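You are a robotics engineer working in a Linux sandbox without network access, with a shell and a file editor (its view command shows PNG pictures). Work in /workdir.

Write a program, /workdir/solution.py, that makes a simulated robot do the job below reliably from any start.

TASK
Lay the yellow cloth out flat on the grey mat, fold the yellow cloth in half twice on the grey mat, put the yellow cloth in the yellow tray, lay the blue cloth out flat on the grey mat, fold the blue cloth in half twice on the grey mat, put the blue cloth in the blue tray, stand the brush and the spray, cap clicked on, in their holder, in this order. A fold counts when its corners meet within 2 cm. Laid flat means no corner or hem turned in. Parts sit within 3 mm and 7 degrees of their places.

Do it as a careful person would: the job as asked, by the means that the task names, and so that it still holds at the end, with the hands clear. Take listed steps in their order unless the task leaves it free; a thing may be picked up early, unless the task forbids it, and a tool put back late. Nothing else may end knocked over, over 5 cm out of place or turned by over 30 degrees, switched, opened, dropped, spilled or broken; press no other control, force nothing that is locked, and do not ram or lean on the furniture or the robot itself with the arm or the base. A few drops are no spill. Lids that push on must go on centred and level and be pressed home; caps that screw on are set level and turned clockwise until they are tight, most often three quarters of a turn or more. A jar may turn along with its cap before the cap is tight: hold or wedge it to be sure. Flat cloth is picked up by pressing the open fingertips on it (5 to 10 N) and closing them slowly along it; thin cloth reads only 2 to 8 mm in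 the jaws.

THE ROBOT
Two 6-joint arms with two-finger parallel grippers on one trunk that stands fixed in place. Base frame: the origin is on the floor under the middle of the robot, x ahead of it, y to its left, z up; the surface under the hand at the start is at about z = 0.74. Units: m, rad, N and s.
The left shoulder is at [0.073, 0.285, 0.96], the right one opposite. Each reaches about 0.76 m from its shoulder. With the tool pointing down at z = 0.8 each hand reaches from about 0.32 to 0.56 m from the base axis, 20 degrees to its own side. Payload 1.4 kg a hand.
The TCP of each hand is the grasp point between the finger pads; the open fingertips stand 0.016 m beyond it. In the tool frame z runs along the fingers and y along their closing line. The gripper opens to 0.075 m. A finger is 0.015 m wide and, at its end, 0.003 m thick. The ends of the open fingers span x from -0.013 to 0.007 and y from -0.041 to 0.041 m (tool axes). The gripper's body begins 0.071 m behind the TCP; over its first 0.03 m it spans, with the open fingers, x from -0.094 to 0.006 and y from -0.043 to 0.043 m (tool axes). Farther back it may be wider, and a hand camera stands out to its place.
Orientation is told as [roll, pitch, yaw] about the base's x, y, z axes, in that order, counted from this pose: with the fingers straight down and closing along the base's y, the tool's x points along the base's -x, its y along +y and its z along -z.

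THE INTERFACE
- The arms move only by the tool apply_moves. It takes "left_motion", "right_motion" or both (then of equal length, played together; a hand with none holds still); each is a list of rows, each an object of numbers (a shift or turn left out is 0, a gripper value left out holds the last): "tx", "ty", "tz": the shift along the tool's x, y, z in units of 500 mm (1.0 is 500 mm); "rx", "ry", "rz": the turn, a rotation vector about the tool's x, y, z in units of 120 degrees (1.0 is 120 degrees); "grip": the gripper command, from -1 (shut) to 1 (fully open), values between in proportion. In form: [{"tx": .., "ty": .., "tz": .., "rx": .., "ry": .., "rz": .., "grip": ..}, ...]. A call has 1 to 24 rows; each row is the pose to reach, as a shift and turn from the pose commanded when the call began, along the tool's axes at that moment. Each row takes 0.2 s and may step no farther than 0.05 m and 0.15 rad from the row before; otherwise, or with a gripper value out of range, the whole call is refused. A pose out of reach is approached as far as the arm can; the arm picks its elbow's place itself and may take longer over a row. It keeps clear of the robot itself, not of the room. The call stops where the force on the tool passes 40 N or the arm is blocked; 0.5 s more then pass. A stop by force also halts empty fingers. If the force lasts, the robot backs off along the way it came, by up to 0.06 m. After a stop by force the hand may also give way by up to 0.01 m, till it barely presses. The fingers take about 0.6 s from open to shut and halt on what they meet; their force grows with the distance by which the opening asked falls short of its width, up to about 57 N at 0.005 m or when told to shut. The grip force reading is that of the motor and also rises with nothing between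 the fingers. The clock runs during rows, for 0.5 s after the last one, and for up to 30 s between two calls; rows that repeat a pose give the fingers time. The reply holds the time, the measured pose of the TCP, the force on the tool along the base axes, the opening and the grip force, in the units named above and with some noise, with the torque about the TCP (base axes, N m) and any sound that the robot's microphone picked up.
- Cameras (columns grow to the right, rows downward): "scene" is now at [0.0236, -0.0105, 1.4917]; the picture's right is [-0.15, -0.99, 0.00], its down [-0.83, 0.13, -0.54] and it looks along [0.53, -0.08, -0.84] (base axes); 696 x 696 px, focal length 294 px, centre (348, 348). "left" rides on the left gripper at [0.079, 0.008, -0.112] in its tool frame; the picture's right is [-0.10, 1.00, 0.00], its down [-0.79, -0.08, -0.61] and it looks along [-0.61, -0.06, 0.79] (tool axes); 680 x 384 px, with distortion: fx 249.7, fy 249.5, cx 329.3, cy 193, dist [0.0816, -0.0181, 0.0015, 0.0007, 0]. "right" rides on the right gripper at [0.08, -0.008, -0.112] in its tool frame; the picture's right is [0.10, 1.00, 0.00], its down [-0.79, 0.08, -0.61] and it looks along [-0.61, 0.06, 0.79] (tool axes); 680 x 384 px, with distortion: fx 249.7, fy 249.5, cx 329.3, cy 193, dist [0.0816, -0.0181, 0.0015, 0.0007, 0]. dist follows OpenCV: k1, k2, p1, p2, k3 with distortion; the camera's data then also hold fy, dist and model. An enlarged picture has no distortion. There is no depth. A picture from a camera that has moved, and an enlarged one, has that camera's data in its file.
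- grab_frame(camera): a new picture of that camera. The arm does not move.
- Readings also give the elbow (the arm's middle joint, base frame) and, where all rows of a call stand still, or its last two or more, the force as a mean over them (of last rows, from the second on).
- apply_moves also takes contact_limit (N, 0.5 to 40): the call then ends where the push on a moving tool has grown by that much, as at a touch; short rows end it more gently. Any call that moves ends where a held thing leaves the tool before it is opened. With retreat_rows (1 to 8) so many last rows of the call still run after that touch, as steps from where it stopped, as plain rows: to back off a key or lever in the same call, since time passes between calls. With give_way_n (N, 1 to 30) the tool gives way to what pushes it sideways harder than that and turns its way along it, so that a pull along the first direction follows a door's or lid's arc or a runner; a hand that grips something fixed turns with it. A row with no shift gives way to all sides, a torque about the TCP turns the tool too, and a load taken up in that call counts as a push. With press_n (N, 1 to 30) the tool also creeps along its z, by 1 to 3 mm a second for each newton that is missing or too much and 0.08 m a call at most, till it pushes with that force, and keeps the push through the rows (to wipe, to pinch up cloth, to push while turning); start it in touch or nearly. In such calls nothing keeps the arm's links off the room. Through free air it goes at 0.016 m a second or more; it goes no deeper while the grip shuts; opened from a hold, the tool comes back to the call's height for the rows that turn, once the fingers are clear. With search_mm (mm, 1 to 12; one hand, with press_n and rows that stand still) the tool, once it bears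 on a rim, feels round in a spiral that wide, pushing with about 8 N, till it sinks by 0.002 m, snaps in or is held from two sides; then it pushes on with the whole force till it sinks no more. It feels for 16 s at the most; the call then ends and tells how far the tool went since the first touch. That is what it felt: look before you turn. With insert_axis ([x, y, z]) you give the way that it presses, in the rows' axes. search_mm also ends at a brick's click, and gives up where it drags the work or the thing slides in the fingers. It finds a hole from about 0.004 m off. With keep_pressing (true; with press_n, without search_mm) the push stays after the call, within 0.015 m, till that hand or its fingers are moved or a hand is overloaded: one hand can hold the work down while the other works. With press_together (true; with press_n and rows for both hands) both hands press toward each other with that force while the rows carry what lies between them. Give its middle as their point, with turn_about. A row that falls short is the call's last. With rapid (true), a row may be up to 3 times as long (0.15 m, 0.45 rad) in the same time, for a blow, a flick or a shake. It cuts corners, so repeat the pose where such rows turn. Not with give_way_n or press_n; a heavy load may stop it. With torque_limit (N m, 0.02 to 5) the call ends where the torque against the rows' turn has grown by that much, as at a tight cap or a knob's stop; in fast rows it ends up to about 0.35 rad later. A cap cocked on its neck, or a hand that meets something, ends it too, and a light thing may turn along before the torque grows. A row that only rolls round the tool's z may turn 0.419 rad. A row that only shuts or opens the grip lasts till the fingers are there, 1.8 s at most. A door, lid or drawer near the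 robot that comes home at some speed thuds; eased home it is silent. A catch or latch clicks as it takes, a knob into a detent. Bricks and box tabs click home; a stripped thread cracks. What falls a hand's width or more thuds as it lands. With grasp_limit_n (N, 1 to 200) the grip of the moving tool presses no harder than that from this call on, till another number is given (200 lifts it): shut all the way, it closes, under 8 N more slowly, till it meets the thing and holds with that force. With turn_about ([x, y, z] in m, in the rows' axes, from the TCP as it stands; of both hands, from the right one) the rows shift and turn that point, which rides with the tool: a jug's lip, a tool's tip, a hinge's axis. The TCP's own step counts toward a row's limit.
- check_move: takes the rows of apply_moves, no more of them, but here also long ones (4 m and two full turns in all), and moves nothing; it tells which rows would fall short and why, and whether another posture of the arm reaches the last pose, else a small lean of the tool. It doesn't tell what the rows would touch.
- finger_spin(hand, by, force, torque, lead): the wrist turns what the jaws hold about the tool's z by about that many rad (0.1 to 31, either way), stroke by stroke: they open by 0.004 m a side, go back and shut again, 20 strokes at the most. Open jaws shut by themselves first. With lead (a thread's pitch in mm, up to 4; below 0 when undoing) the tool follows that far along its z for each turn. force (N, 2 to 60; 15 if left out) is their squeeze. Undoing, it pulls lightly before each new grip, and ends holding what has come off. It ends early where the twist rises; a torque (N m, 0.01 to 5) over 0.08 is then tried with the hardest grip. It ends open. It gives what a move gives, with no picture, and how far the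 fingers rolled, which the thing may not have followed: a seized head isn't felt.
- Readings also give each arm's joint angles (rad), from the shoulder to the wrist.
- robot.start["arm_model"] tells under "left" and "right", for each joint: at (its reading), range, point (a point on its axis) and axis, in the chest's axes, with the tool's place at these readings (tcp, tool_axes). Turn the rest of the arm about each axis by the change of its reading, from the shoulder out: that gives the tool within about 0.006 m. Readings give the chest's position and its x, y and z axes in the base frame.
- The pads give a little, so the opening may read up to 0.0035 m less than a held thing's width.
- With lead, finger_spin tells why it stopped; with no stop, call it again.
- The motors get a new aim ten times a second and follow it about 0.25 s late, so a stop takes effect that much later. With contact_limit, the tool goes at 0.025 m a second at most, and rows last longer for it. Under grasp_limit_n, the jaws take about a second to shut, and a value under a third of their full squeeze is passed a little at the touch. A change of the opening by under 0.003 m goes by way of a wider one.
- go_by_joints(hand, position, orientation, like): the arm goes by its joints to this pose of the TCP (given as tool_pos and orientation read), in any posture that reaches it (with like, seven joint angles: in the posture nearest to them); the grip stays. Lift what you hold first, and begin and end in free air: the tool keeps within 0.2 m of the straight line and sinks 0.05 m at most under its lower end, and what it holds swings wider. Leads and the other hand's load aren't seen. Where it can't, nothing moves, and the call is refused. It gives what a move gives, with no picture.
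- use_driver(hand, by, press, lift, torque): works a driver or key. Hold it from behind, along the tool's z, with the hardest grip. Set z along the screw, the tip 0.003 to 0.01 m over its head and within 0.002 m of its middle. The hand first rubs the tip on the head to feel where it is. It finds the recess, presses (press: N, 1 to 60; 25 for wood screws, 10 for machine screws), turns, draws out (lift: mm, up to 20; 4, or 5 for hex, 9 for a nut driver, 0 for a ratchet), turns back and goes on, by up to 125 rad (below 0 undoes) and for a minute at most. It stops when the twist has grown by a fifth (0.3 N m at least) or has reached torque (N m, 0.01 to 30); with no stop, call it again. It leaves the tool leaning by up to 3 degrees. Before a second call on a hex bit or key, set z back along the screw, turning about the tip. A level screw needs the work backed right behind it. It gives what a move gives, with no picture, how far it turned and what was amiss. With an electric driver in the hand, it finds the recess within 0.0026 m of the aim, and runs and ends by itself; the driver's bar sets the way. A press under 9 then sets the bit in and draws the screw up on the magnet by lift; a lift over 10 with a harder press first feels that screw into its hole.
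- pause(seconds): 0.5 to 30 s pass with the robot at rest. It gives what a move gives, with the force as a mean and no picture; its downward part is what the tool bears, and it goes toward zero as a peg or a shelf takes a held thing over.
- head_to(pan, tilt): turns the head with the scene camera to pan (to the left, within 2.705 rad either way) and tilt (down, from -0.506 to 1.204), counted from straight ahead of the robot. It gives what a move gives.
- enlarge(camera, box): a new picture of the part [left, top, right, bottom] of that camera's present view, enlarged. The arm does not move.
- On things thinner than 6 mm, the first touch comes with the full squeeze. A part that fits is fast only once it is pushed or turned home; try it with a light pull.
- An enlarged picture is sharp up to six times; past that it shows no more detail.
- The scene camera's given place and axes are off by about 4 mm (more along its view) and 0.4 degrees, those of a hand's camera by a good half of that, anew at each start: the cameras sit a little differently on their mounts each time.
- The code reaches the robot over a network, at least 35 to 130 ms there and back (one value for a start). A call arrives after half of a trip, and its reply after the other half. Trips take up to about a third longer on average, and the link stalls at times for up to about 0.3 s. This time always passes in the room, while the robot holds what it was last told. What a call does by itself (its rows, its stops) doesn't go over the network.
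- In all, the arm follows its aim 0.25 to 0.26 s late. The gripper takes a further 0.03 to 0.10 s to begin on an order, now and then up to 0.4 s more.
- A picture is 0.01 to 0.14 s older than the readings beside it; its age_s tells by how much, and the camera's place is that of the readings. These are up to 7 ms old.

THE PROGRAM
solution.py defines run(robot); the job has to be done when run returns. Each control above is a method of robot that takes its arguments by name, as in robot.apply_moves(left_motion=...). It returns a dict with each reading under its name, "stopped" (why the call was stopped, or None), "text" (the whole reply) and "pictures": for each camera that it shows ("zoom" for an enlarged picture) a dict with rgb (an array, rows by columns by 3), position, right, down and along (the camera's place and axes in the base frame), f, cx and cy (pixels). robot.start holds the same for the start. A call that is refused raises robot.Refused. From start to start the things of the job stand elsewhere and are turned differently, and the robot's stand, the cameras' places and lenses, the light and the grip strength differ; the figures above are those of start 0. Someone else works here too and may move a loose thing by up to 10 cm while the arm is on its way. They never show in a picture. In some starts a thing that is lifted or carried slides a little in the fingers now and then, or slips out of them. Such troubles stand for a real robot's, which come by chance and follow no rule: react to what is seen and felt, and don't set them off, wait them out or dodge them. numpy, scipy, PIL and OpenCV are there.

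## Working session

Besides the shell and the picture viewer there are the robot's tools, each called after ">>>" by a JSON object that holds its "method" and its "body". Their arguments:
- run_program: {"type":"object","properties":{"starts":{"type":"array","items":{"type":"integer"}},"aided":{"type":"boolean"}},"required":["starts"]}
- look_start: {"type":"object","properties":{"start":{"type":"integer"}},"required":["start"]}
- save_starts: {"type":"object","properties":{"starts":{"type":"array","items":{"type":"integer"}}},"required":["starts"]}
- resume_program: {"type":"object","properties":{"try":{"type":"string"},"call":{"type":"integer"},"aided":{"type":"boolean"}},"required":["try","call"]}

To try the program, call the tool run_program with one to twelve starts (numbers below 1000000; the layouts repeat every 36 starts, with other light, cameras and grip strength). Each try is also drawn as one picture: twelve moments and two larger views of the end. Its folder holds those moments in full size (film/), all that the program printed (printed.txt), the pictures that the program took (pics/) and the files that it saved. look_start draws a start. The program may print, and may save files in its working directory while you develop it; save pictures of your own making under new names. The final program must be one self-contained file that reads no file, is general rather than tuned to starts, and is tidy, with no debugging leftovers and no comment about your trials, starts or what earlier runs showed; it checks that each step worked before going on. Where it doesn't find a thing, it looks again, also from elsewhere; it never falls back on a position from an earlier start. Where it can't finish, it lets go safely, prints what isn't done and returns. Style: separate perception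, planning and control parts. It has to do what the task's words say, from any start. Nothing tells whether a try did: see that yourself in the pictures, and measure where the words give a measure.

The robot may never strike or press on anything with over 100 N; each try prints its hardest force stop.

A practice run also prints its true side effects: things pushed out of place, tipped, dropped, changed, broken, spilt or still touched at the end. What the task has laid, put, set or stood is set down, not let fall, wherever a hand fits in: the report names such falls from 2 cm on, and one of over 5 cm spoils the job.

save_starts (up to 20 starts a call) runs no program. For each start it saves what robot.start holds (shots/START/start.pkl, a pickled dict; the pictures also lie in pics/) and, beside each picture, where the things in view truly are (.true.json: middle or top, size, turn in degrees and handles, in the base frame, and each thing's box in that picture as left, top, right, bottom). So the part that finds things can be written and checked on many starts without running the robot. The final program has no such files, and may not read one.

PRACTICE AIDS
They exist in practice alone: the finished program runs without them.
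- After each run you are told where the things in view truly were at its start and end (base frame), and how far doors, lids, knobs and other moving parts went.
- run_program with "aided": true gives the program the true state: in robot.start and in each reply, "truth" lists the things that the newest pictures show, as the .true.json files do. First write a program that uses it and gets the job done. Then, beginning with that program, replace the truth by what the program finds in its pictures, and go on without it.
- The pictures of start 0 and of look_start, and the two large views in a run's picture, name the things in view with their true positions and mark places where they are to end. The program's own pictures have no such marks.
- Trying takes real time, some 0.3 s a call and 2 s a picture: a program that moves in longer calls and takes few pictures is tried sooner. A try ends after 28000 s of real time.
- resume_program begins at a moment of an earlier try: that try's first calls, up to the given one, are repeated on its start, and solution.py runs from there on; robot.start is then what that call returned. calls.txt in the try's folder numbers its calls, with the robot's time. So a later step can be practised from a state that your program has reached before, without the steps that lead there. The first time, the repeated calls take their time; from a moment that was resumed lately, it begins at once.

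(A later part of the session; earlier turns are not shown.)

```bash
cd /workdir && ls && cat dev/e44.py && wc -l solution.py && tail -30 solution.py
```

```text
build.py
cal
dev
kin0.py
pics
runs
shots
solution.py
src
src_bak1
src_bak10
src_bak11
src_bak2
src_bak3
src_bak4
src_bak5
src_bak6
src_bak7
src_bak8
src_bak9
start0
tbl.py
LIMIT = 2400
def DEV_HOOK(job):
    if job.hands.motion.reply['time_s'] > LIMIT and job.state == LOOSE: raise Failed('time')
_do = ClothJob.do
def _do_logged(self):
    try:
        if self.hands.motion.reply['time_s'] < LIMIT: _do(self); DBG('DONE', self.colour, NOW(self.hands.motion))
    except Failed as e:
        DBG('FAILED', e); print('FAILED', e)
ClothJob.do = _do_logged
_set_up = set_up
def set_up(m, c):
    mat = _set_up(m, c); DBG(mat, c.gains)
    _pk.dump(dict(head=c.head, corr=(c.correction.p, c.correction.R), mat=(mat.middle, mat.yaw), **{h: m.arms[h].errors for h in HANDS}), open('cal.pk', 'wb'))
    return mat
_run = run
def run(robot):
    try: _run(robot)
    except Exception:
        import traceback; DBG(traceback.format_exc())
3197 solution.py
    cv2.putText(im, f'{h[0]} {label} z={(H.motion.pose(h).tip[2]-TABLE)*1e3:.0f} w={H.motion.width(h)*1e3:.1f}', (3, size[1] - 8), 0, 0.55, (255, 0, 255), 2); return im
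def SHEET(name, ims, cols=4):
    ims = ims + [ims[0] * 0] * (-len(ims) % cols); SAVE(name, np.vstack([np.hstack(ims[k:k + cols]) for k in range(0, len(ims), cols)]))
def AFTER_DOWN(hand, held, find_place):
    if not PHOTOS.get('after'): return
    h = hand.look_at_held(held); T = getattr(hand.motion, 'truth', {})
    if held.kind is CAP and 'spray cap' in T and 'screen spray' in T: DBG('   TRUE cap-spray', ((np.array(T['spray cap']['centre']) - T['screen spray']['centre']) * 1e3).round(1), T['spray cap'].get('tilt'), T['screen spray'].get('tilt'))

def ARCH(H, h):
    v = H.cameras.enlarged(h, (170, 20, 510, 212)); SAVE('arch', v); SAVE('arch', v.rgb[::-1, ::-1].copy()); DBG(' arch', STATE(H.motion, HANDS))
LIMIT = 2400
def DEV_HOOK(job):
    if job.hands.motion.reply['time_s'] > LIMIT and job.state == LOOSE: raise Failed('time')
_do = ClothJob.do
def _do_logged(self):
    try:
        if self.hands.motion.reply['time_s'] < LIMIT: _do(self); DBG('DONE', self.colour, NOW(self.hands.motion))
    except Failed as e:
        DBG('FAILED', e); print('FAILED', e)
ClothJob.do = _do_logged
_set_up = set_up
def set_up(m, c):
    mat = _set_up(m, c); DBG(mat, c.gains)
    _pk.dump(dict(head=c.head, corr=(c.correction.p, c.correction.R), mat=(mat.middle, mat.yaw), **{h: m.arms[h].errors for h in HANDS}), open('cal.pk', 'wb'))
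    return mat
_run = run
def run(robot):
    try: _run(robot)
    except Exception:
        import traceback; DBG(traceback.format_exc())
```

>>> {"method": "run_program", "body": {"starts": [216,217,218,220,221,224,226,228,230,231,233,239]}}

```text
start 216: the program ran to its end; ended at 2512 s after 1862 calls; force stops 0; side effects: none; picture: runs/084_start216/film.png
truly, at the start (base frame, m): yellow cloth middle [0.34, 0.263, 0.753]; grey mat top [0.433, 0.01, 0.74], turned -90.0 degrees; yellow tray top [0.573, 0.282, 0.744], turned -90.0 degrees; blue cloth middle [0.4, -0.291, 0.752]; blue tray top [0.573, -0.262, 0.744], turned -90.0 degrees; screen spray middle [0.371, -0.538, 0.786], turned -27.0 degrees; dust brush middle [0.495, -0.501, 0.787], turned 123.0 degrees; spray cap middle [0.325, -0.314, 0.754], turned 64.0 degrees; parcel box right front ear middle [0.297, -0.701, 0.741], turned to -0.0 degrees (shut 90.0, open 0.0); parcel box inner wall middle [0.418, -0.648, 0.741], turned to -0.0 degrees (shut 90.0, open 0.0); mended phone middle [0.468, -0.565, 0.748], turned -174.0 degrees; parcel box wall top middle [0.418, -0.675, 0.741], turned to -0.0 degrees (shut 90.0, open 0.0); parcel box front wall middle [0.418, -0.703, 0.741], turned to -0.0 degrees (shut 90.0, open 0.0); parcel box right side middle [0.297, -0.793, 0.741], turned to 0.0 degrees (shut 90.0, open 0.0); parcel box middle [0.418, -0.793, 0.741], turned -180.0 degrees; parcel box right back ear middle [0.298, -0.884, 0.741], turned to 0.0 degrees (shut 90.0, open 0.0)
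truly, at the end (base frame, m): yellow cloth middle [0.585, 0.28, 0.749]; grey mat top [0.433, 0.01, 0.74], turned -90.0 degrees; yellow tray top [0.573, 0.282, 0.744], turned -90.0 degrees; blue cloth middle [0.436, 0.034, 0.745]; blue tray top [0.573, -0.262, 0.744], turned -90.0 degrees; screen spray middle [0.43, -0.43, 0.79], turned -9.0 degrees; dust brush middle [0.476, -0.43, 0.791], turned 131.0 degrees; spray cap middle [0.43, -0.43, 0.827], turned 83.0 degrees
truly, parts that move: parcel box right front ear turns from 90 (shut) to 0 (open) degrees: -0 at the start, -0 to -0 on the way, -0 at the end; parcel box inner wall turns from 90 (shut) to 0 (open) degrees: -0 at the start, -0 to -0 on the way, -0 at the end; parcel box wall top turns from 90 (shut) to 0 (open) degrees: -0 at the start, -0 to -0 on the way, -0 at the end; parcel box front wall turns from 90 (shut) to 0 (open) degrees: -0 at the start, -0 to -0 on the way, -0 at the end; parcel box right side turns from 90 (shut) to 0 (open) degrees: 0 at the start, 0 to 0 on the way, 0 at the end; parcel box right back ear turns from 90 (shut) to 0 (open) degrees: 0 at the start, 0 to 0 on the way, 0 at the end; parcel box left front ear turns from 90 (shut) to 0 (open) degrees: -0 at the start, -0 to -0 on the way, -0 at the end; parcel box left side turns from 90 (shut) to 0 (open) degrees: 0 at the start, 0 to 0 on the way, 0 at the end
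Done: lay flat, fold twice and stow the yellow cloth
FAILED time
Done: lay flat, fold twice and stow the blue cloth
Done: stand the brush in the holder
Done: click the cap on the spray
Done: stand the spray in the holder

start 217: the program ran to its end; ended at 762 s after 576 calls; force stops 1, the hardest at 40 N; side effects: none; picture: runs/084_start217/film.png
truly, at the start (base frame, m): yellow cloth middle [0.356, 0.372, 0.754]; grey mat top [0.433, 0.11, 0.74], turned -90.0 degrees; yellow tray top [0.573, 0.382, 0.744], turned -90.0 degrees; blue cloth middle [0.362, -0.206, 0.753]; blue tray top [0.573, -0.162, 0.744], turned -90.0 degrees; screen spray middle [0.288, -0.233, 0.786], turned -154.0 degrees; dust brush middle [0.314, -0.306, 0.787], turned 88.0 degrees; spray cap middle [0.364, -0.388, 0.754], turned 134.0 degrees; parcel box right front ear middle [0.297, -0.601, 0.741], turned to -0.0 degrees (shut 90.0, open 0.0); parcel box inner wall middle [0.418, -0.548, 0.741], turned to -0.0 degrees (shut 90.0, open 0.0); parcel box wall top middle [0.418, -0.575, 0.741], turned to -0.0 degrees (shut 90.0, open 0.0); mended phone middle [0.468, -0.465, 0.748], turned -174.0 degrees; parcel box front wall middle [0.418, -0.603, 0.741], turned to -0.0 degrees (shut 90.0, open 0.0); parcel box right side middle [0.297, -0.693, 0.741], turned to 0.0 degrees (shut 90.0, open 0.0); parcel box middle [0.418, -0.693, 0.741], turned -180.0 degrees; parcel box left front ear middle [0.539, -0.601, 0.741], turned to -0.0 degrees (shut 90.0, open 0.0)
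truly, at the end (base frame, m): yellow cloth middle [0.569, 0.383, 0.748]; grey mat top [0.433, 0.11, 0.74], turned -90.0 degrees; yellow tray top [0.573, 0.382, 0.744], turned -90.0 degrees; blue cloth middle [0.567, -0.177, 0.748]; blue tray top [0.573, -0.162, 0.744], turned -90.0 degrees; screen spray middle [0.43, -0.33, 0.79], turned 151.0 degrees; dust brush middle [0.478, -0.33, 0.791], turned 103.0 degrees; spray cap middle [0.43, -0.33, 0.827], turned 129.0 degrees; mended phone middle [0.468, -0.465, 0.748], turned -174.0 degrees
truly, parts that move: parcel box right front ear turns from 90 (shut) to 0 (open) degrees: -0 at the start, -0 to -0 on the way, -0 at the end; parcel box inner wall turns from 90 (shut) to 0 (open) degrees: -0 at the start, -0 to -0 on the way, -0 at the end; parcel box wall top turns from 90 (shut) to 0 (open) degrees: -0 at the start, -0 to -0 on the way, -0 at the end; parcel box front wall turns from 90 (shut) to 0 (open) degrees: -0 at the start, -0 to -0 on the way, -0 at the end; parcel box right side turns from 90 (shut) to 0 (open) degrees: 0 at the start, 0 to 0 on the way, 0 at the end; parcel box left front ear turns from 90 (shut) to 0 (open) degrees: -0 at the start, -0 to -0 on the way, -0 at the end; parcel box left side turns from 90 (shut) to 0 (open) degrees: 0 at the start, 0 to 0 on the way, 0 at the end
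Done: lay flat, fold twice and stow the yellow cloth
Done: lay flat, fold twice and stow the blue cloth
Done: stand the brush in the holder
Done: click the cap on the spray
Done: stand the spray in the holder

start 218: the program ran to its end; ended at 1663 s after 1231 calls; force stops 1, the hardest at 40 N; side effects: none; picture: runs/084_start218/film.png
truly, at the start (base frame, m): yellow cloth middle [0.459, 0.367, 0.754]; grey mat top [0.533, 0.11, 0.74], turned -90.0 degrees; yellow tray top [0.673, 0.382, 0.744], turned -90.0 degrees; blue cloth middle [0.456, -0.201, 0.755]; blue tray top [0.673, -0.162, 0.744], turned -90.0 degrees; screen spray middle [0.468, -0.334, 0.786], turned -16.0 degrees; dust brush middle [0.409, -0.401, 0.787], turned -177.0 degrees; spray cap middle [0.392, -0.275, 0.754], turned 106.0 degrees; parcel box right front ear middle [0.397, -0.601, 0.741], turned to -0.0 degrees (shut 90.0, open 0.0); parcel box right side middle [0.397, -0.693, 0.741], turned to 0.0 degrees (shut 90.0, open 0.0); parcel box inner wall middle [0.518, -0.548, 0.741], turned to -0.0 degrees (shut 90.0, open 0.0); parcel box wall top middle [0.518, -0.575, 0.741], turned to -0.0 degrees (shut 90.0, open 0.0); parcel box front wall middle [0.518, -0.603, 0.741], turned to -0.0 degrees (shut 90.0, open 0.0); mended phone middle [0.568, -0.465, 0.748], turned -174.0 degrees; parcel box right back ear middle [0.398, -0.784, 0.741], turned to 0.0 degrees (shut 90.0, open 0.0); parcel box middle [0.518, -0.693, 0.741], turned -180.0 degrees
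truly, at the end (base frame, m): yellow cloth middle [0.682, 0.382, 0.747]; grey mat top [0.533, 0.11, 0.74], turned -90.0 degrees; yellow tray top [0.673, 0.382, 0.744], turned -90.0 degrees; blue cloth middle [0.668, -0.164, 0.748]; blue tray top [0.673, -0.162, 0.744], turned -90.0 degrees; screen spray middle [0.529, -0.33, 0.79], turned -5.0 degrees; dust brush middle [0.577, -0.329, 0.791], turned 179.0 degrees; spray cap middle [0.529, -0.33, 0.827], turned 100.0 degrees
truly, parts that move: parcel box right front ear turns from 90 (shut) to 0 (open) degrees: -0 at the start, -0 to -0 on the way, -0 at the end; parcel box right side turns from 90 (shut) to 0 (open) degrees: 0 at the start, 0 to 0 on the way, 0 at the end; parcel box inner wall turns from 90 (shut) to 0 (open) degrees: -0 at the start, -0 to -0 on the way, -0 at the end; parcel box wall top turns from 90 (shut) to 0 (open) degrees: -0 at the start, -0 to -0 on the way, -0 at the end; parcel box front wall turns from 90 (shut) to 0 (open) degrees: -0 at the start, -0 to -0 on the way, -0 at the end; parcel box right back ear turns from 90 (shut) to 0 (open) degrees: 0 at the start, 0 to 0 on the way, 0 at the end; parcel box left front ear turns from 90 (shut) to 0 (open) degrees: -0 at the start, -0 to -0 on the way, -0 at the end; parcel box left side turns from 90 (shut) to 0 (open) degrees: 0 at the start, 0 to 0 on the way, 0 at the end
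Done: lay flat, fold twice and stow the yellow cloth
Done: lay flat, fold twice and stow the blue cloth
Done: stand the brush in the holder
Done: click the cap on the spray
Done: stand the spray in the holder

start 220: the program ran to its end; ended at 1080 s after 828 calls; force stops 0; side effects: none; picture: runs/084_start220/film.png
truly, at the start (base frame, m): yellow cloth middle [0.454, 0.262, 0.754]; grey mat top [0.533, -0.04, 0.74], turned -90.0 degrees; yellow tray top [0.673, 0.232, 0.744], turned -90.0 degrees; blue cloth middle [0.45, -0.328, 0.751]; blue tray top [0.673, -0.312, 0.744], turned -90.0 degrees; screen spray middle [0.432, -0.619, 0.786], turned -109.0 degrees; dust brush middle [0.378, -0.438, 0.787], turned 124.0 degrees; spray cap middle [0.496, -0.549, 0.754], turned 158.0 degrees; parcel box right front ear middle [0.397, -0.751, 0.741], turned to -0.0 degrees (shut 90.0, open 0.0); parcel box inner wall middle [0.518, -0.698, 0.741], turned to -0.0 degrees (shut 90.0, open 0.0); mended phone middle [0.568, -0.615, 0.748], turned -174.0 degrees; parcel box wall top middle [0.518, -0.725, 0.741], turned to -0.0 degrees (shut 90.0, open 0.0); parcel box right side middle [0.397, -0.843, 0.741], turned to 0.0 degrees (shut 90.0, open 0.0)
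truly, at the end (base frame, m): yellow cloth middle [0.666, 0.244, 0.748]; grey mat top [0.533, -0.04, 0.74], turned -90.0 degrees; yellow tray top [0.673, 0.232, 0.744], turned -90.0 degrees; blue cloth middle [0.678, -0.312, 0.748]; blue tray top [0.673, -0.312, 0.744], turned -90.0 degrees; screen spray middle [0.528, -0.48, 0.79], turned -87.0 degrees; dust brush middle [0.578, -0.48, 0.791], turned 129.0 degrees; spray cap middle [0.528, -0.48, 0.827], turned -175.0 degrees
truly, parts that move: parcel box right front ear turns from 90 (shut) to 0 (open) degrees: -0 at the start, -0 to -0 on the way, -0 at the end; parcel box inner wall turns from 90 (shut) to 0 (open) degrees: -0 at the start, -0 to -0 on the way, -0 at the end; parcel box wall top turns from 90 (shut) to 0 (open) degrees: -0 at the start, -0 to -0 on the way, -0 at the end; parcel box right side turns from 90 (shut) to 0 (open) degrees: 0 at the start, 0 to 0 on the way, 0 at the end; parcel box left front ear turns from 90 (shut) to 0 (open) degrees: -0 at the start, -0 to -0 on the way, -0 at the end; parcel box front wall turns from 90 (shut) to 0 (open) degrees: -0 at the start, -0 to -0 on the way, -0 at the end; parcel box left side turns from 90 (shut) to 0 (open) degrees: 0 at the start, 0 to 0 on the way, 0 at the end
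Done: lay flat, fold twice and stow the yellow cloth
Done: lay flat, fold twice and stow the blue cloth
Done: stand the brush in the holder
Done: click the cap on the spray
Done: stand the spray in the holder

start 221: the program ran to its end; ended at 1485 s after 1037 calls; force stops 0; side effects: none; picture: runs/084_start221/film.png
truly, at the start (base frame, m): yellow cloth middle [0.307, 0.305, 0.754]; grey mat top [0.383, 0.01, 0.74], turned -90.0 degrees; yellow tray top [0.523, 0.282, 0.744], turned -90.0 degrees; blue cloth middle [0.35, -0.291, 0.752]; blue tray top [0.523, -0.262, 0.744], turned -90.0 degrees; screen spray middle [0.231, -0.522, 0.786], turned 78.0 degrees; dust brush middle [0.297, -0.468, 0.787], turned 169.0 degrees; spray cap middle [0.254, -0.343, 0.754], turned -115.0 degrees; blue tray middle [0.523, -0.262, 0.75], turned -90.0 degrees; mended phone middle [0.418, -0.565, 0.748], turned -174.0 degrees; yellow tray middle [0.523, 0.282, 0.75], turned -90.0 degrees; parcel box inner wall middle [0.368, -0.648, 0.741], turned to -0.0 degrees (shut 90.0, open 0.0)
truly, at the end (base frame, m): yellow cloth middle [0.522, 0.28, 0.748]; grey mat top [0.383, 0.01, 0.74], turned -90.0 degrees; yellow tray top [0.523, 0.282, 0.744], turned -90.0 degrees; blue cloth middle [0.508, -0.275, 0.75]; blue tray top [0.523, -0.262, 0.744], turned -90.0 degrees; screen spray middle [0.379, -0.43, 0.79], turned 91.0 degrees; dust brush middle [0.428, -0.43, 0.791], turned 169.0 degrees; spray cap middle [0.379, -0.43, 0.827], turned -89.0 degrees; yellow tray middle [0.523, 0.282, 0.75], turned -90.0 degrees; blue tray middle [0.523, -0.262, 0.75], turned -90.0 degrees
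truly, parts that move: parcel box inner wall turns from 90 (shut) to 0 (open) degrees: -0 at the start, -0 to -0 on the way, -0 at the end; parcel box wall top turns from 90 (shut) to 0 (open) degrees: -0 at the start, -0 to -0 on the way, -0 at the end; parcel box front wall turns from 90 (shut) to 0 (open) degrees: -0 at the start, -0 to -0 on the way, -0 at the end; parcel box left front ear turns from 90 (shut) to 0 (open) degrees: -0 at the start, -0 to -0 on the way, -0 at the end; parcel box right front ear turns from 90 (shut) to 0 (open) degrees: -0 at the start, -0 to -0 on the way, -0 at the end; parcel box right side turns from 90 (shut) to 0 (open) degrees: 0 at the start, 0 to 0 on the way, 0 at the end; parcel box left side turns from 90 (shut) to 0 (open) degrees: 0 at the start, 0 to 0 on the way, 0 at the end
Done: lay flat, fold twice and stow the yellow cloth
Done: lay flat, fold twice and stow the blue cloth
Done: stand the brush in the holder
Done: click the cap on the spray
Done: stand the spray in the holder

start 224: the program ran to its end; ended at 2498 s after 1847 calls; force stops 1, the hardest at 40 N; side effects: none; picture: runs/084_start224/film.png
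truly, at the start (base frame, m): yellow cloth middle [0.4, 0.392, 0.754]; grey mat top [0.483, 0.06, 0.74], turned -90.0 degrees; yellow tray top [0.623, 0.332, 0.744], turned -90.0 degrees; blue cloth middle [0.393, -0.271, 0.754]; blue tray top [0.623, -0.212, 0.744], turned -90.0 degrees; screen spray middle [0.39, -0.442, 0.786], turned 59.0 degrees; dust brush middle [0.315, -0.332, 0.787], turned 90.0 degrees; spray cap middle [0.297, -0.378, 0.754], turned 39.0 degrees; blue tray middle [0.623, -0.212, 0.75], turned -90.0 degrees; mended phone middle [0.518, -0.515, 0.748], turned -174.0 degrees
truly, at the end (base frame, m): yellow cloth middle [0.471, 0.038, 0.743]; grey mat top [0.483, 0.06, 0.74], turned -90.0 degrees; yellow tray top [0.623, 0.332, 0.744], turned -90.0 degrees; blue cloth middle [0.393, -0.271, 0.754]; blue tray top [0.642, -0.221, 0.744], turned -96.0 degrees; screen spray middle [0.479, -0.379, 0.79], turned 88.0 degrees; dust brush middle [0.527, -0.381, 0.791], turned 71.0 degrees; spray cap middle [0.479, -0.379, 0.827], turned 27.0 degrees
truly, parts that move: parcel box inner wall turns from 90 (shut) to 0 (open) degrees: -0 at the start, -0 to -0 on the way, -0 at the end; parcel box right front ear turns from 90 (shut) to 0 (open) degrees: -0 at the start, -0 to -0 on the way, -0 at the end; parcel box wall top turns from 90 (shut) to 0 (open) degrees: -0 at the start, -0 to -0 on the way, -0 at the end; parcel box front wall turns from 90 (shut) to 0 (open) degrees: -0 at the start, -0 to -0 on the way, -0 at the end; parcel box right side turns from 90 (shut) to 0 (open) degrees: 0 at the start, 0 to 0 on the way, 0 at the end; parcel box left front ear turns from 90 (shut) to 0 (open) degrees: -0 at the start, -0 to -0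 on the way, -0 at the end; parcel box left side turns from 90 (shut) to 0 (open) degrees: 0 at the start, 0 to 0 on the way, 0 at the end
FAILED time
Done: lay flat, fold twice and stow the yellow cloth
Done: lay flat, fold twice and stow the blue cloth
Done: stand the brush in the holder
Done: click the cap on the spray
Done: stand the spray in the holder

start 226: the program ran to its end; ended at 2489 s after 1661 calls; force stops 0; side effects: none; picture: runs/084_start226/film.png
truly, at the start (base frame, m): yellow cloth middle [0.35, 0.493, 0.755]; grey mat top [0.433, 0.16, 0.74], turned -90.0 degrees; yellow tray top [0.573, 0.432, 0.744], turned -90.0 degrees; blue cloth middle [0.4, -0.141, 0.752]; blue tray top [0.573, -0.112, 0.744], turned -90.0 degrees; screen spray middle [0.351, -0.227, 0.786], turned 18.0 degrees; dust brush middle [0.408, -0.344, 0.787], turned -27.0 degrees; spray cap middle [0.295, -0.322, 0.754], turned -45.0 degrees; parcel box right front ear middle [0.297, -0.551, 0.741], turned to -0.0 degrees (shut 90.0, open 0.0); parcel box inner wall middle [0.418, -0.498, 0.741], turned to -0.0 degrees (shut 90.0, open 0.0); parcel box wall top middle [0.418, -0.525, 0.741], turned to -0.0 degrees (shut 90.0, open 0.0); parcel box front wall middle [0.418, -0.553, 0.741], turned to -0.0 degrees (shut 90.0, open 0.0); mended phone middle [0.468, -0.415, 0.748], turned -174.0 degrees; parcel box right side middle [0.297, -0.643, 0.741], turned to 0.0 degrees (shut 90.0, open 0.0); parcel box middle [0.418, -0.643, 0.741], turned -180.0 degrees; parcel box left front ear middle [0.539, -0.551, 0.741], turned to -0.0 degrees (shut 90.0, open 0.0)
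truly, at the end (base frame, m): yellow cloth middle [0.571, 0.434, 0.748]; grey mat top [0.433, 0.16, 0.74], turned -90.0 degrees; yellow tray top [0.573, 0.432, 0.744], turned -90.0 degrees; blue cloth middle [0.42, 0.15, 0.747]; blue tray top [0.511, 0.112, 0.744], turned -146.0 degrees; screen spray middle [0.429, -0.281, 0.79], turned 8.0 degrees; dust brush middle [0.477, -0.28, 0.791], turned -17.0 degrees; spray cap middle [0.429, -0.281, 0.827], turned -17.0 degrees; mended phone middle [0.468, -0.415, 0.748], turned -174.0 degrees; parcel box inner wall middle [0.418, -0.498, 0.741], turned to -0.0 degrees (shut 90.0, open 0.0)
truly, parts that move: parcel box right front ear turns from 90 (shut) to 0 (open) degrees: -0 at the start, -0 to -0 on the way, -0 at the end; parcel box inner wall turns from 90 (shut) to 0 (open) degrees: -0 at the start, -0 to -0 on the way, -0 at the end; parcel box wall top turns from 90 (shut) to 0 (open) degrees: -0 at the start, -0 to -0 on the way, -0 at the end; parcel box front wall turns from 90 (shut) to 0 (open) degrees: -0 at the start, -0 to -0 on the way, -0 at the end; parcel box right side turns from 90 (shut) to 0 (open) degrees: 0 at the start, 0 to 0 on the way, 0 at the end; parcel box left front ear turns from 90 (shut) to 0 (open) degrees: -0 at the start, -0 to -0 on the way, -0 at the end; parcel box left side turns from 90 (shut) to 0 (open) degrees: 0 at the start, 0 to 0 on the way, 0 at the end
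Done: lay flat, fold twice and stow the yellow cloth
FAILED time
Done: lay flat, fold twice and stow the blue cloth
Done: stand the brush in the holder
Done: click the cap on the spray
Done: stand the spray in the holder

start 228: the program ran to its end; ended at 1953 s after 1435 calls; force stops 2, the hardest at 40 N; side effects: none; picture: runs/084_start228/film.png
truly, at the start (base frame, m): yellow cloth middle [0.353, 0.289, 0.754]; grey mat top [0.433, 0.06, 0.74], turned -90.0 degrees; yellow tray top [0.573, 0.332, 0.744], turned -90.0 degrees; blue cloth middle [0.369, -0.241, 0.755]; blue tray top [0.573, -0.212, 0.744], turned -90.0 degrees; screen spray middle [0.317, -0.435, 0.786], turned 21.0 degrees; dust brush middle [0.304, -0.31, 0.787], turned 169.0 degrees; spray cap middle [0.384, -0.343, 0.754], turned -131.0 degrees; blue tray middle [0.573, -0.212, 0.75], turned -90.0 degrees; mended phone middle [0.468, -0.515, 0.748], turned -174.0 degrees
truly, at the end (base frame, m): yellow cloth middle [0.56, 0.344, 0.747]; grey mat top [0.433, 0.06, 0.74], turned -90.0 degrees; yellow tray top [0.573, 0.332, 0.744], turned -90.0 degrees; blue cloth middle [0.565, -0.206, 0.747]; blue tray top [0.573, -0.212, 0.744], turned -90.0 degrees; screen spray middle [0.429, -0.38, 0.79], turned 53.0 degrees; dust brush middle [0.477, -0.381, 0.791], turned 179.0 degrees; spray cap middle [0.429, -0.38, 0.827], turned -102.0 degrees; mended phone middle [0.468, -0.515, 0.748], turned -174.0 degrees
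truly, parts that move: parcel box inner wall turns from 90 (shut) to 0 (open) degrees: -0 at the start, -0 to -0 on the way, -0 at the end; parcel box wall top turns from 90 (shut) to 0 (open) degrees: -0 at the start, -0 to -0 on the way, -0 at the end; parcel box left front ear turns from 90 (shut) to 0 (open) degrees: -0 at the start, -0 to -0 on the way, -0 at the end; parcel box front wall turns from 90 (shut) to 0 (open) degrees: -0 at the start, -0 to -0 on the way, -0 at the end; parcel box right front ear turns from 90 (shut) to 0 (open) degrees: -0 at the start, -0 to -0 on the way, -0 at the end; parcel box right side turns from 90 (shut) to 0 (open) degrees: 0 at the start, 0 to 0 on the way, 0 at the end; parcel box left side turns from 90 (shut) to 0 (open) degrees: 0 at the start, 0 to 0 on the way, 0 at the end
Done: lay flat, fold twice and stow the yellow cloth
Done: lay flat, fold twice and stow the blue cloth
Done: stand the brush in the holder
Done: click the cap on the spray
Done: stand the spray in the holder

start 230: the program ran to its end; ended at 416 s after 332 calls; force stops 0; side effects: none; picture: runs/084_start230/film.png
truly, at the start (base frame, m): yellow cloth middle [0.393, 0.193, 0.755]; grey mat top [0.483, -0.04, 0.74], turned -90.0 degrees; yellow tray top [0.623, 0.232, 0.744], turned -90.0 degrees; blue cloth middle [0.402, -0.343, 0.759]; blue tray top [0.623, -0.312, 0.744], turned -90.0 degrees; screen spray middle [0.317, -0.538, 0.786], turned 133.0 degrees; dust brush middle [0.368, -0.482, 0.787], turned 178.0 degrees; spray cap middle [0.322, -0.45, 0.754], turned 148.0 degrees; blue tray middle [0.623, -0.312, 0.75], turned -90.0 degrees
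truly, at the end (base frame, m): yellow cloth middle [0.615, 0.239, 0.748]; grey mat top [0.483, -0.04, 0.74], turned -90.0 degrees; yellow tray top [0.623, 0.232, 0.744], turned -90.0 degrees; blue cloth middle [0.627, -0.312, 0.747]; blue tray top [0.623, -0.312, 0.744], turned -90.0 degrees; screen spray middle [0.479, -0.481, 0.79], turned 170.0 degrees; dust brush middle [0.528, -0.48, 0.791], turned 170.0 degrees; spray cap middle [0.479, -0.481, 0.827], turned -171.0 degrees
truly, parts that move: parcel box inner wall turns from 90 (shut) to 0 (open) degrees: -0 at the start, -0 to -0 on the way, -0 at the end; parcel box wall top turns from 90 (shut) to 0 (open) degrees: -0 at the start, -0 to -0 on the way, -0 at the end; parcel box front wall turns from 90 (shut) to 0 (open) degrees: -0 at the start, -0 to -0 on the way, -0 at the end; parcel box right front ear turns from 90 (shut) to 0 (open) degrees: -0 at the start, -0 to -0 on the way, -0 at the end; parcel box left front ear turns from 90 (shut) to 0 (open) degrees: -0 at the start, -0 to -0 on the way, -0 at the end; parcel box right side turns from 90 (shut) to 0 (open) degrees: 0 at the start, 0 to 0 on the way, 0 at the end; parcel box left side turns from 90 (shut) to 0 (open) degrees: 0 at the start, 0 to 0 on the way, 0 at the end
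Done: lay flat, fold twice and stow the yellow cloth
Done: lay flat, fold twice and stow the blue cloth
Done: stand the brush in the holder
Done: click the cap on the spray
Done: stand the spray in the holder

start 231: the program ran to its end; ended at 2165 s after 1478 calls; force stops 1, the hardest at 40 N; side effects: none; picture: runs/084_start231/film.png
truly, at the start (base frame, m): yellow cloth middle [0.421, 0.478, 0.754]; grey mat top [0.483, 0.16, 0.74], turned -90.0 degrees; yellow tray top [0.623, 0.432, 0.744], turned -90.0 degrees; blue cloth middle [0.45, -0.141, 0.752]; blue tray top [0.623, -0.112, 0.744], turned -90.0 degrees; screen spray middle [0.365, -0.236, 0.786], turned 67.0 degrees; dust brush middle [0.363, -0.338, 0.787], turned 53.0 degrees; spray cap middle [0.307, -0.26, 0.754], turned 34.0 degrees; blue tray middle [0.623, -0.112, 0.75], turned -90.0 degrees; mended phone middle [0.518, -0.415, 0.748], turned -174.0 degrees
truly, at the end (base frame, m): yellow cloth middle [0.628, 0.431, 0.748]; grey mat top [0.483, 0.16, 0.74], turned -90.0 degrees; yellow tray top [0.623, 0.432, 0.744], turned -90.0 degrees; blue cloth middle [0.605, -0.121, 0.749]; blue tray top [0.623, -0.113, 0.744], turned -90.0 degrees; screen spray middle [0.479, -0.281, 0.79], turned 60.0 degrees; dust brush middle [0.528, -0.28, 0.791], turned 63.0 degrees; spray cap middle [0.479, -0.281, 0.827], turned 5.0 degrees; mended phone middle [0.518, -0.415, 0.748], turned -174.0 degrees
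truly, parts that move: parcel box inner wall turns from 90 (shut) to 0 (open) degrees: -0 at the start, -0 to -0 on the way, -0 at the end; parcel box right front ear turns from 90 (shut) to 0 (open) degrees: -0 at the start, -0 to -0 on the way, -0 at the end; parcel box wall top turns from 90 (shut) to 0 (open) degrees: -0 at the start, -0 to -0 on the way, -0 at the end; parcel box front wall turns from 90 (shut) to 0 (open) degrees: -0 at the start, -0 to -0 on the way, -0 at the end; parcel box left front ear turns from 90 (shut) to 0 (open) degrees: -0 at the start, -0 to -0 on the way, -0 at the end; parcel box right side turns from 90 (shut) to 0 (open) degrees: 0 at the start, 0 to 0 on the way, 0 at the end; parcel box left side turns from 90 (shut) to 0 (open) degrees: 0 at the start, 0 to 0 on the way, 0 at the end
Done: lay flat, fold twice and stow the yellow cloth
Done: lay flat, fold twice and stow the blue cloth
Done: stand the brush in the holder
Done: click the cap on the spray
Done: stand the spray in the holder

start 233: the program ran to its end; ended at 2500 s after 1777 calls; force stops 0; side effects: none; picture: runs/084_start233/film.png
truly, at the start (base frame, m): yellow cloth middle [0.403, 0.353, 0.754]; grey mat top [0.483, 0.11, 0.74], turned -90.0 degrees; yellow tray top [0.623, 0.382, 0.744], turned -90.0 degrees; blue cloth middle [0.45, -0.191, 0.752]; blue tray top [0.623, -0.162, 0.744], turned -90.0 degrees; screen spray middle [0.371, -0.214, 0.786], turned -74.0 degrees; dust brush middle [0.386, -0.367, 0.787], turned 15.0 degrees; spray cap middle [0.338, -0.289, 0.754], turned -102.0 degrees; blue tray middle [0.623, -0.162, 0.75], turned -90.0 degrees; mended phone middle [0.518, -0.465, 0.748], turned -174.0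 degrees
truly, at the end (base frame, m): yellow cloth middle [0.621, 0.381, 0.748]; grey mat top [0.483, 0.11, 0.74], turned -90.0 degrees; yellow tray top [0.623, 0.382, 0.744], turned -90.0 degrees; blue cloth middle [0.41, 0.144, 0.748]; blue tray top [0.622, -0.162, 0.744], turned -90.0 degrees; screen spray middle [0.479, -0.329, 0.79], turned -93.0 degrees; dust brush middle [0.526, -0.33, 0.791], turned 23.0 degrees; spray cap middle [0.479, -0.329, 0.827], turned -125.0 degrees
truly, parts that move: parcel box inner wall turns from 90 (shut) to 0 (open) degrees: -0 at the start, -0 to -0 on the way, -0 at the end; parcel box wall top turns from 90 (shut) to 0 (open) degrees: -0 at the start, -0 to -0 on the way, -0 at the end; parcel box front wall turns from 90 (shut) to 0 (open) degrees: -0 at the start, -0 to -0 on the way, -0 at the end; parcel box left front ear turns from 90 (shut) to 0 (open) degrees: -0 at the start, -0 to -0 on the way, -0 at the end; parcel box right front ear turns from 90 (shut) to 0 (open) degrees: -0 at the start, -0 to -0 on the way, -0 at the end; parcel box right side turns from 90 (shut) to 0 (open) degrees: 0 at the start, 0 to 0 on the way, 0 at the end; parcel box left side turns from 90 (shut) to 0 (open) degrees: 0 at the start, 0 to 0 on the way, 0 at the end
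Done: lay flat, fold twice and stow the yellow cloth
FAILED time
Done: lay flat, fold twice and stow the blue cloth
Done: stand the brush in the holder
Done: click the cap on the spray
Done: stand the spray in the holder

start 239: the program ran to its end; ended at 982 s after 697 calls; force stops 0; side effects: none; picture: runs/084_start239/film.png
truly, at the start (base frame, m): yellow cloth middle [0.463, 0.255, 0.753]; grey mat top [0.533, 0.01, 0.74], turned -90.0 degrees; yellow tray top [0.673, 0.282, 0.744], turned -90.0 degrees; blue cloth middle [0.457, -0.269, 0.754]; blue tray top [0.673, -0.262, 0.744], turned -90.0 degrees; screen spray middle [0.423, -0.392, 0.786], turned -87.0 degrees; dust brush middle [0.468, -0.47, 0.787], turned -86.0 degrees; spray cap middle [0.385, -0.496, 0.754], turned -22.0 degrees; parcel box right front ear middle [0.397, -0.701, 0.741], turned to -0.0 degrees (shut 90.0, open 0.0); parcel box inner wall middle [0.518, -0.648, 0.741], turned to -0.0 degrees (shut 90.0, open 0.0); parcel box right side middle [0.397, -0.793, 0.741], turned to 0.0 degrees (shut 90.0, open 0.0); parcel box wall top middle [0.518, -0.675, 0.741], turned to -0.0 degrees (shut 90.0, open 0.0); mended phone middle [0.568, -0.565, 0.748], turned -174.0 degrees; parcel box front wall middle [0.518, -0.703, 0.741], turned to -0.0 degrees (shut 90.0, open 0.0)
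truly, at the end (base frame, m): yellow cloth middle [0.669, 0.299, 0.749]; grey mat top [0.533, 0.01, 0.74], turned -90.0 degrees; yellow tray top [0.673, 0.282, 0.744], turned -90.0 degrees; blue cloth middle [0.685, -0.263, 0.748]; blue tray top [0.673, -0.262, 0.744], turned -90.0 degrees; screen spray middle [0.529, -0.431, 0.79], turned 168.0 degrees; dust brush middle [0.578, -0.43, 0.791], turned -78.0 degrees; spray cap middle [0.529, -0.431, 0.827], turned -127.0 degrees
truly, parts that move: parcel box right front ear turns from 90 (shut) to 0 (open) degrees: -0 at the start, -0 to -0 on the way, -0 at the end; parcel box inner wall turns from 90 (shut) to 0 (open) degrees: -0 at the start, -0 to -0 on the way, -0 at the end; parcel box right side turns from 90 (shut) to 0 (open) degrees: 0 at the start, 0 to 0 on the way, 0 at the end; parcel box wall top turns from 90 (shut) to 0 (open) degrees: -0 at the start, -0 to -0 on the way, -0 at the end; parcel box front wall turns from 90 (shut) to 0 (open) degrees: -0 at the start, -0 to -0 on the way, -0 at the end; parcel box left front ear turns from 90 (shut) to 0 (open) degrees: -0 at the start, -0 to -0 on the way, -0 at the end; parcel box left side turns from 90 (shut) to 0 (open) degrees: 0 at the start, 0 to 0 on the way, 0 at the end
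Done: lay flat, fold twice and stow the yellow cloth
Done: lay flat, fold twice and stow the blue cloth
Done: stand the brush in the holder
Done: click the cap on the spray
Done: stand the spray in the holder
```

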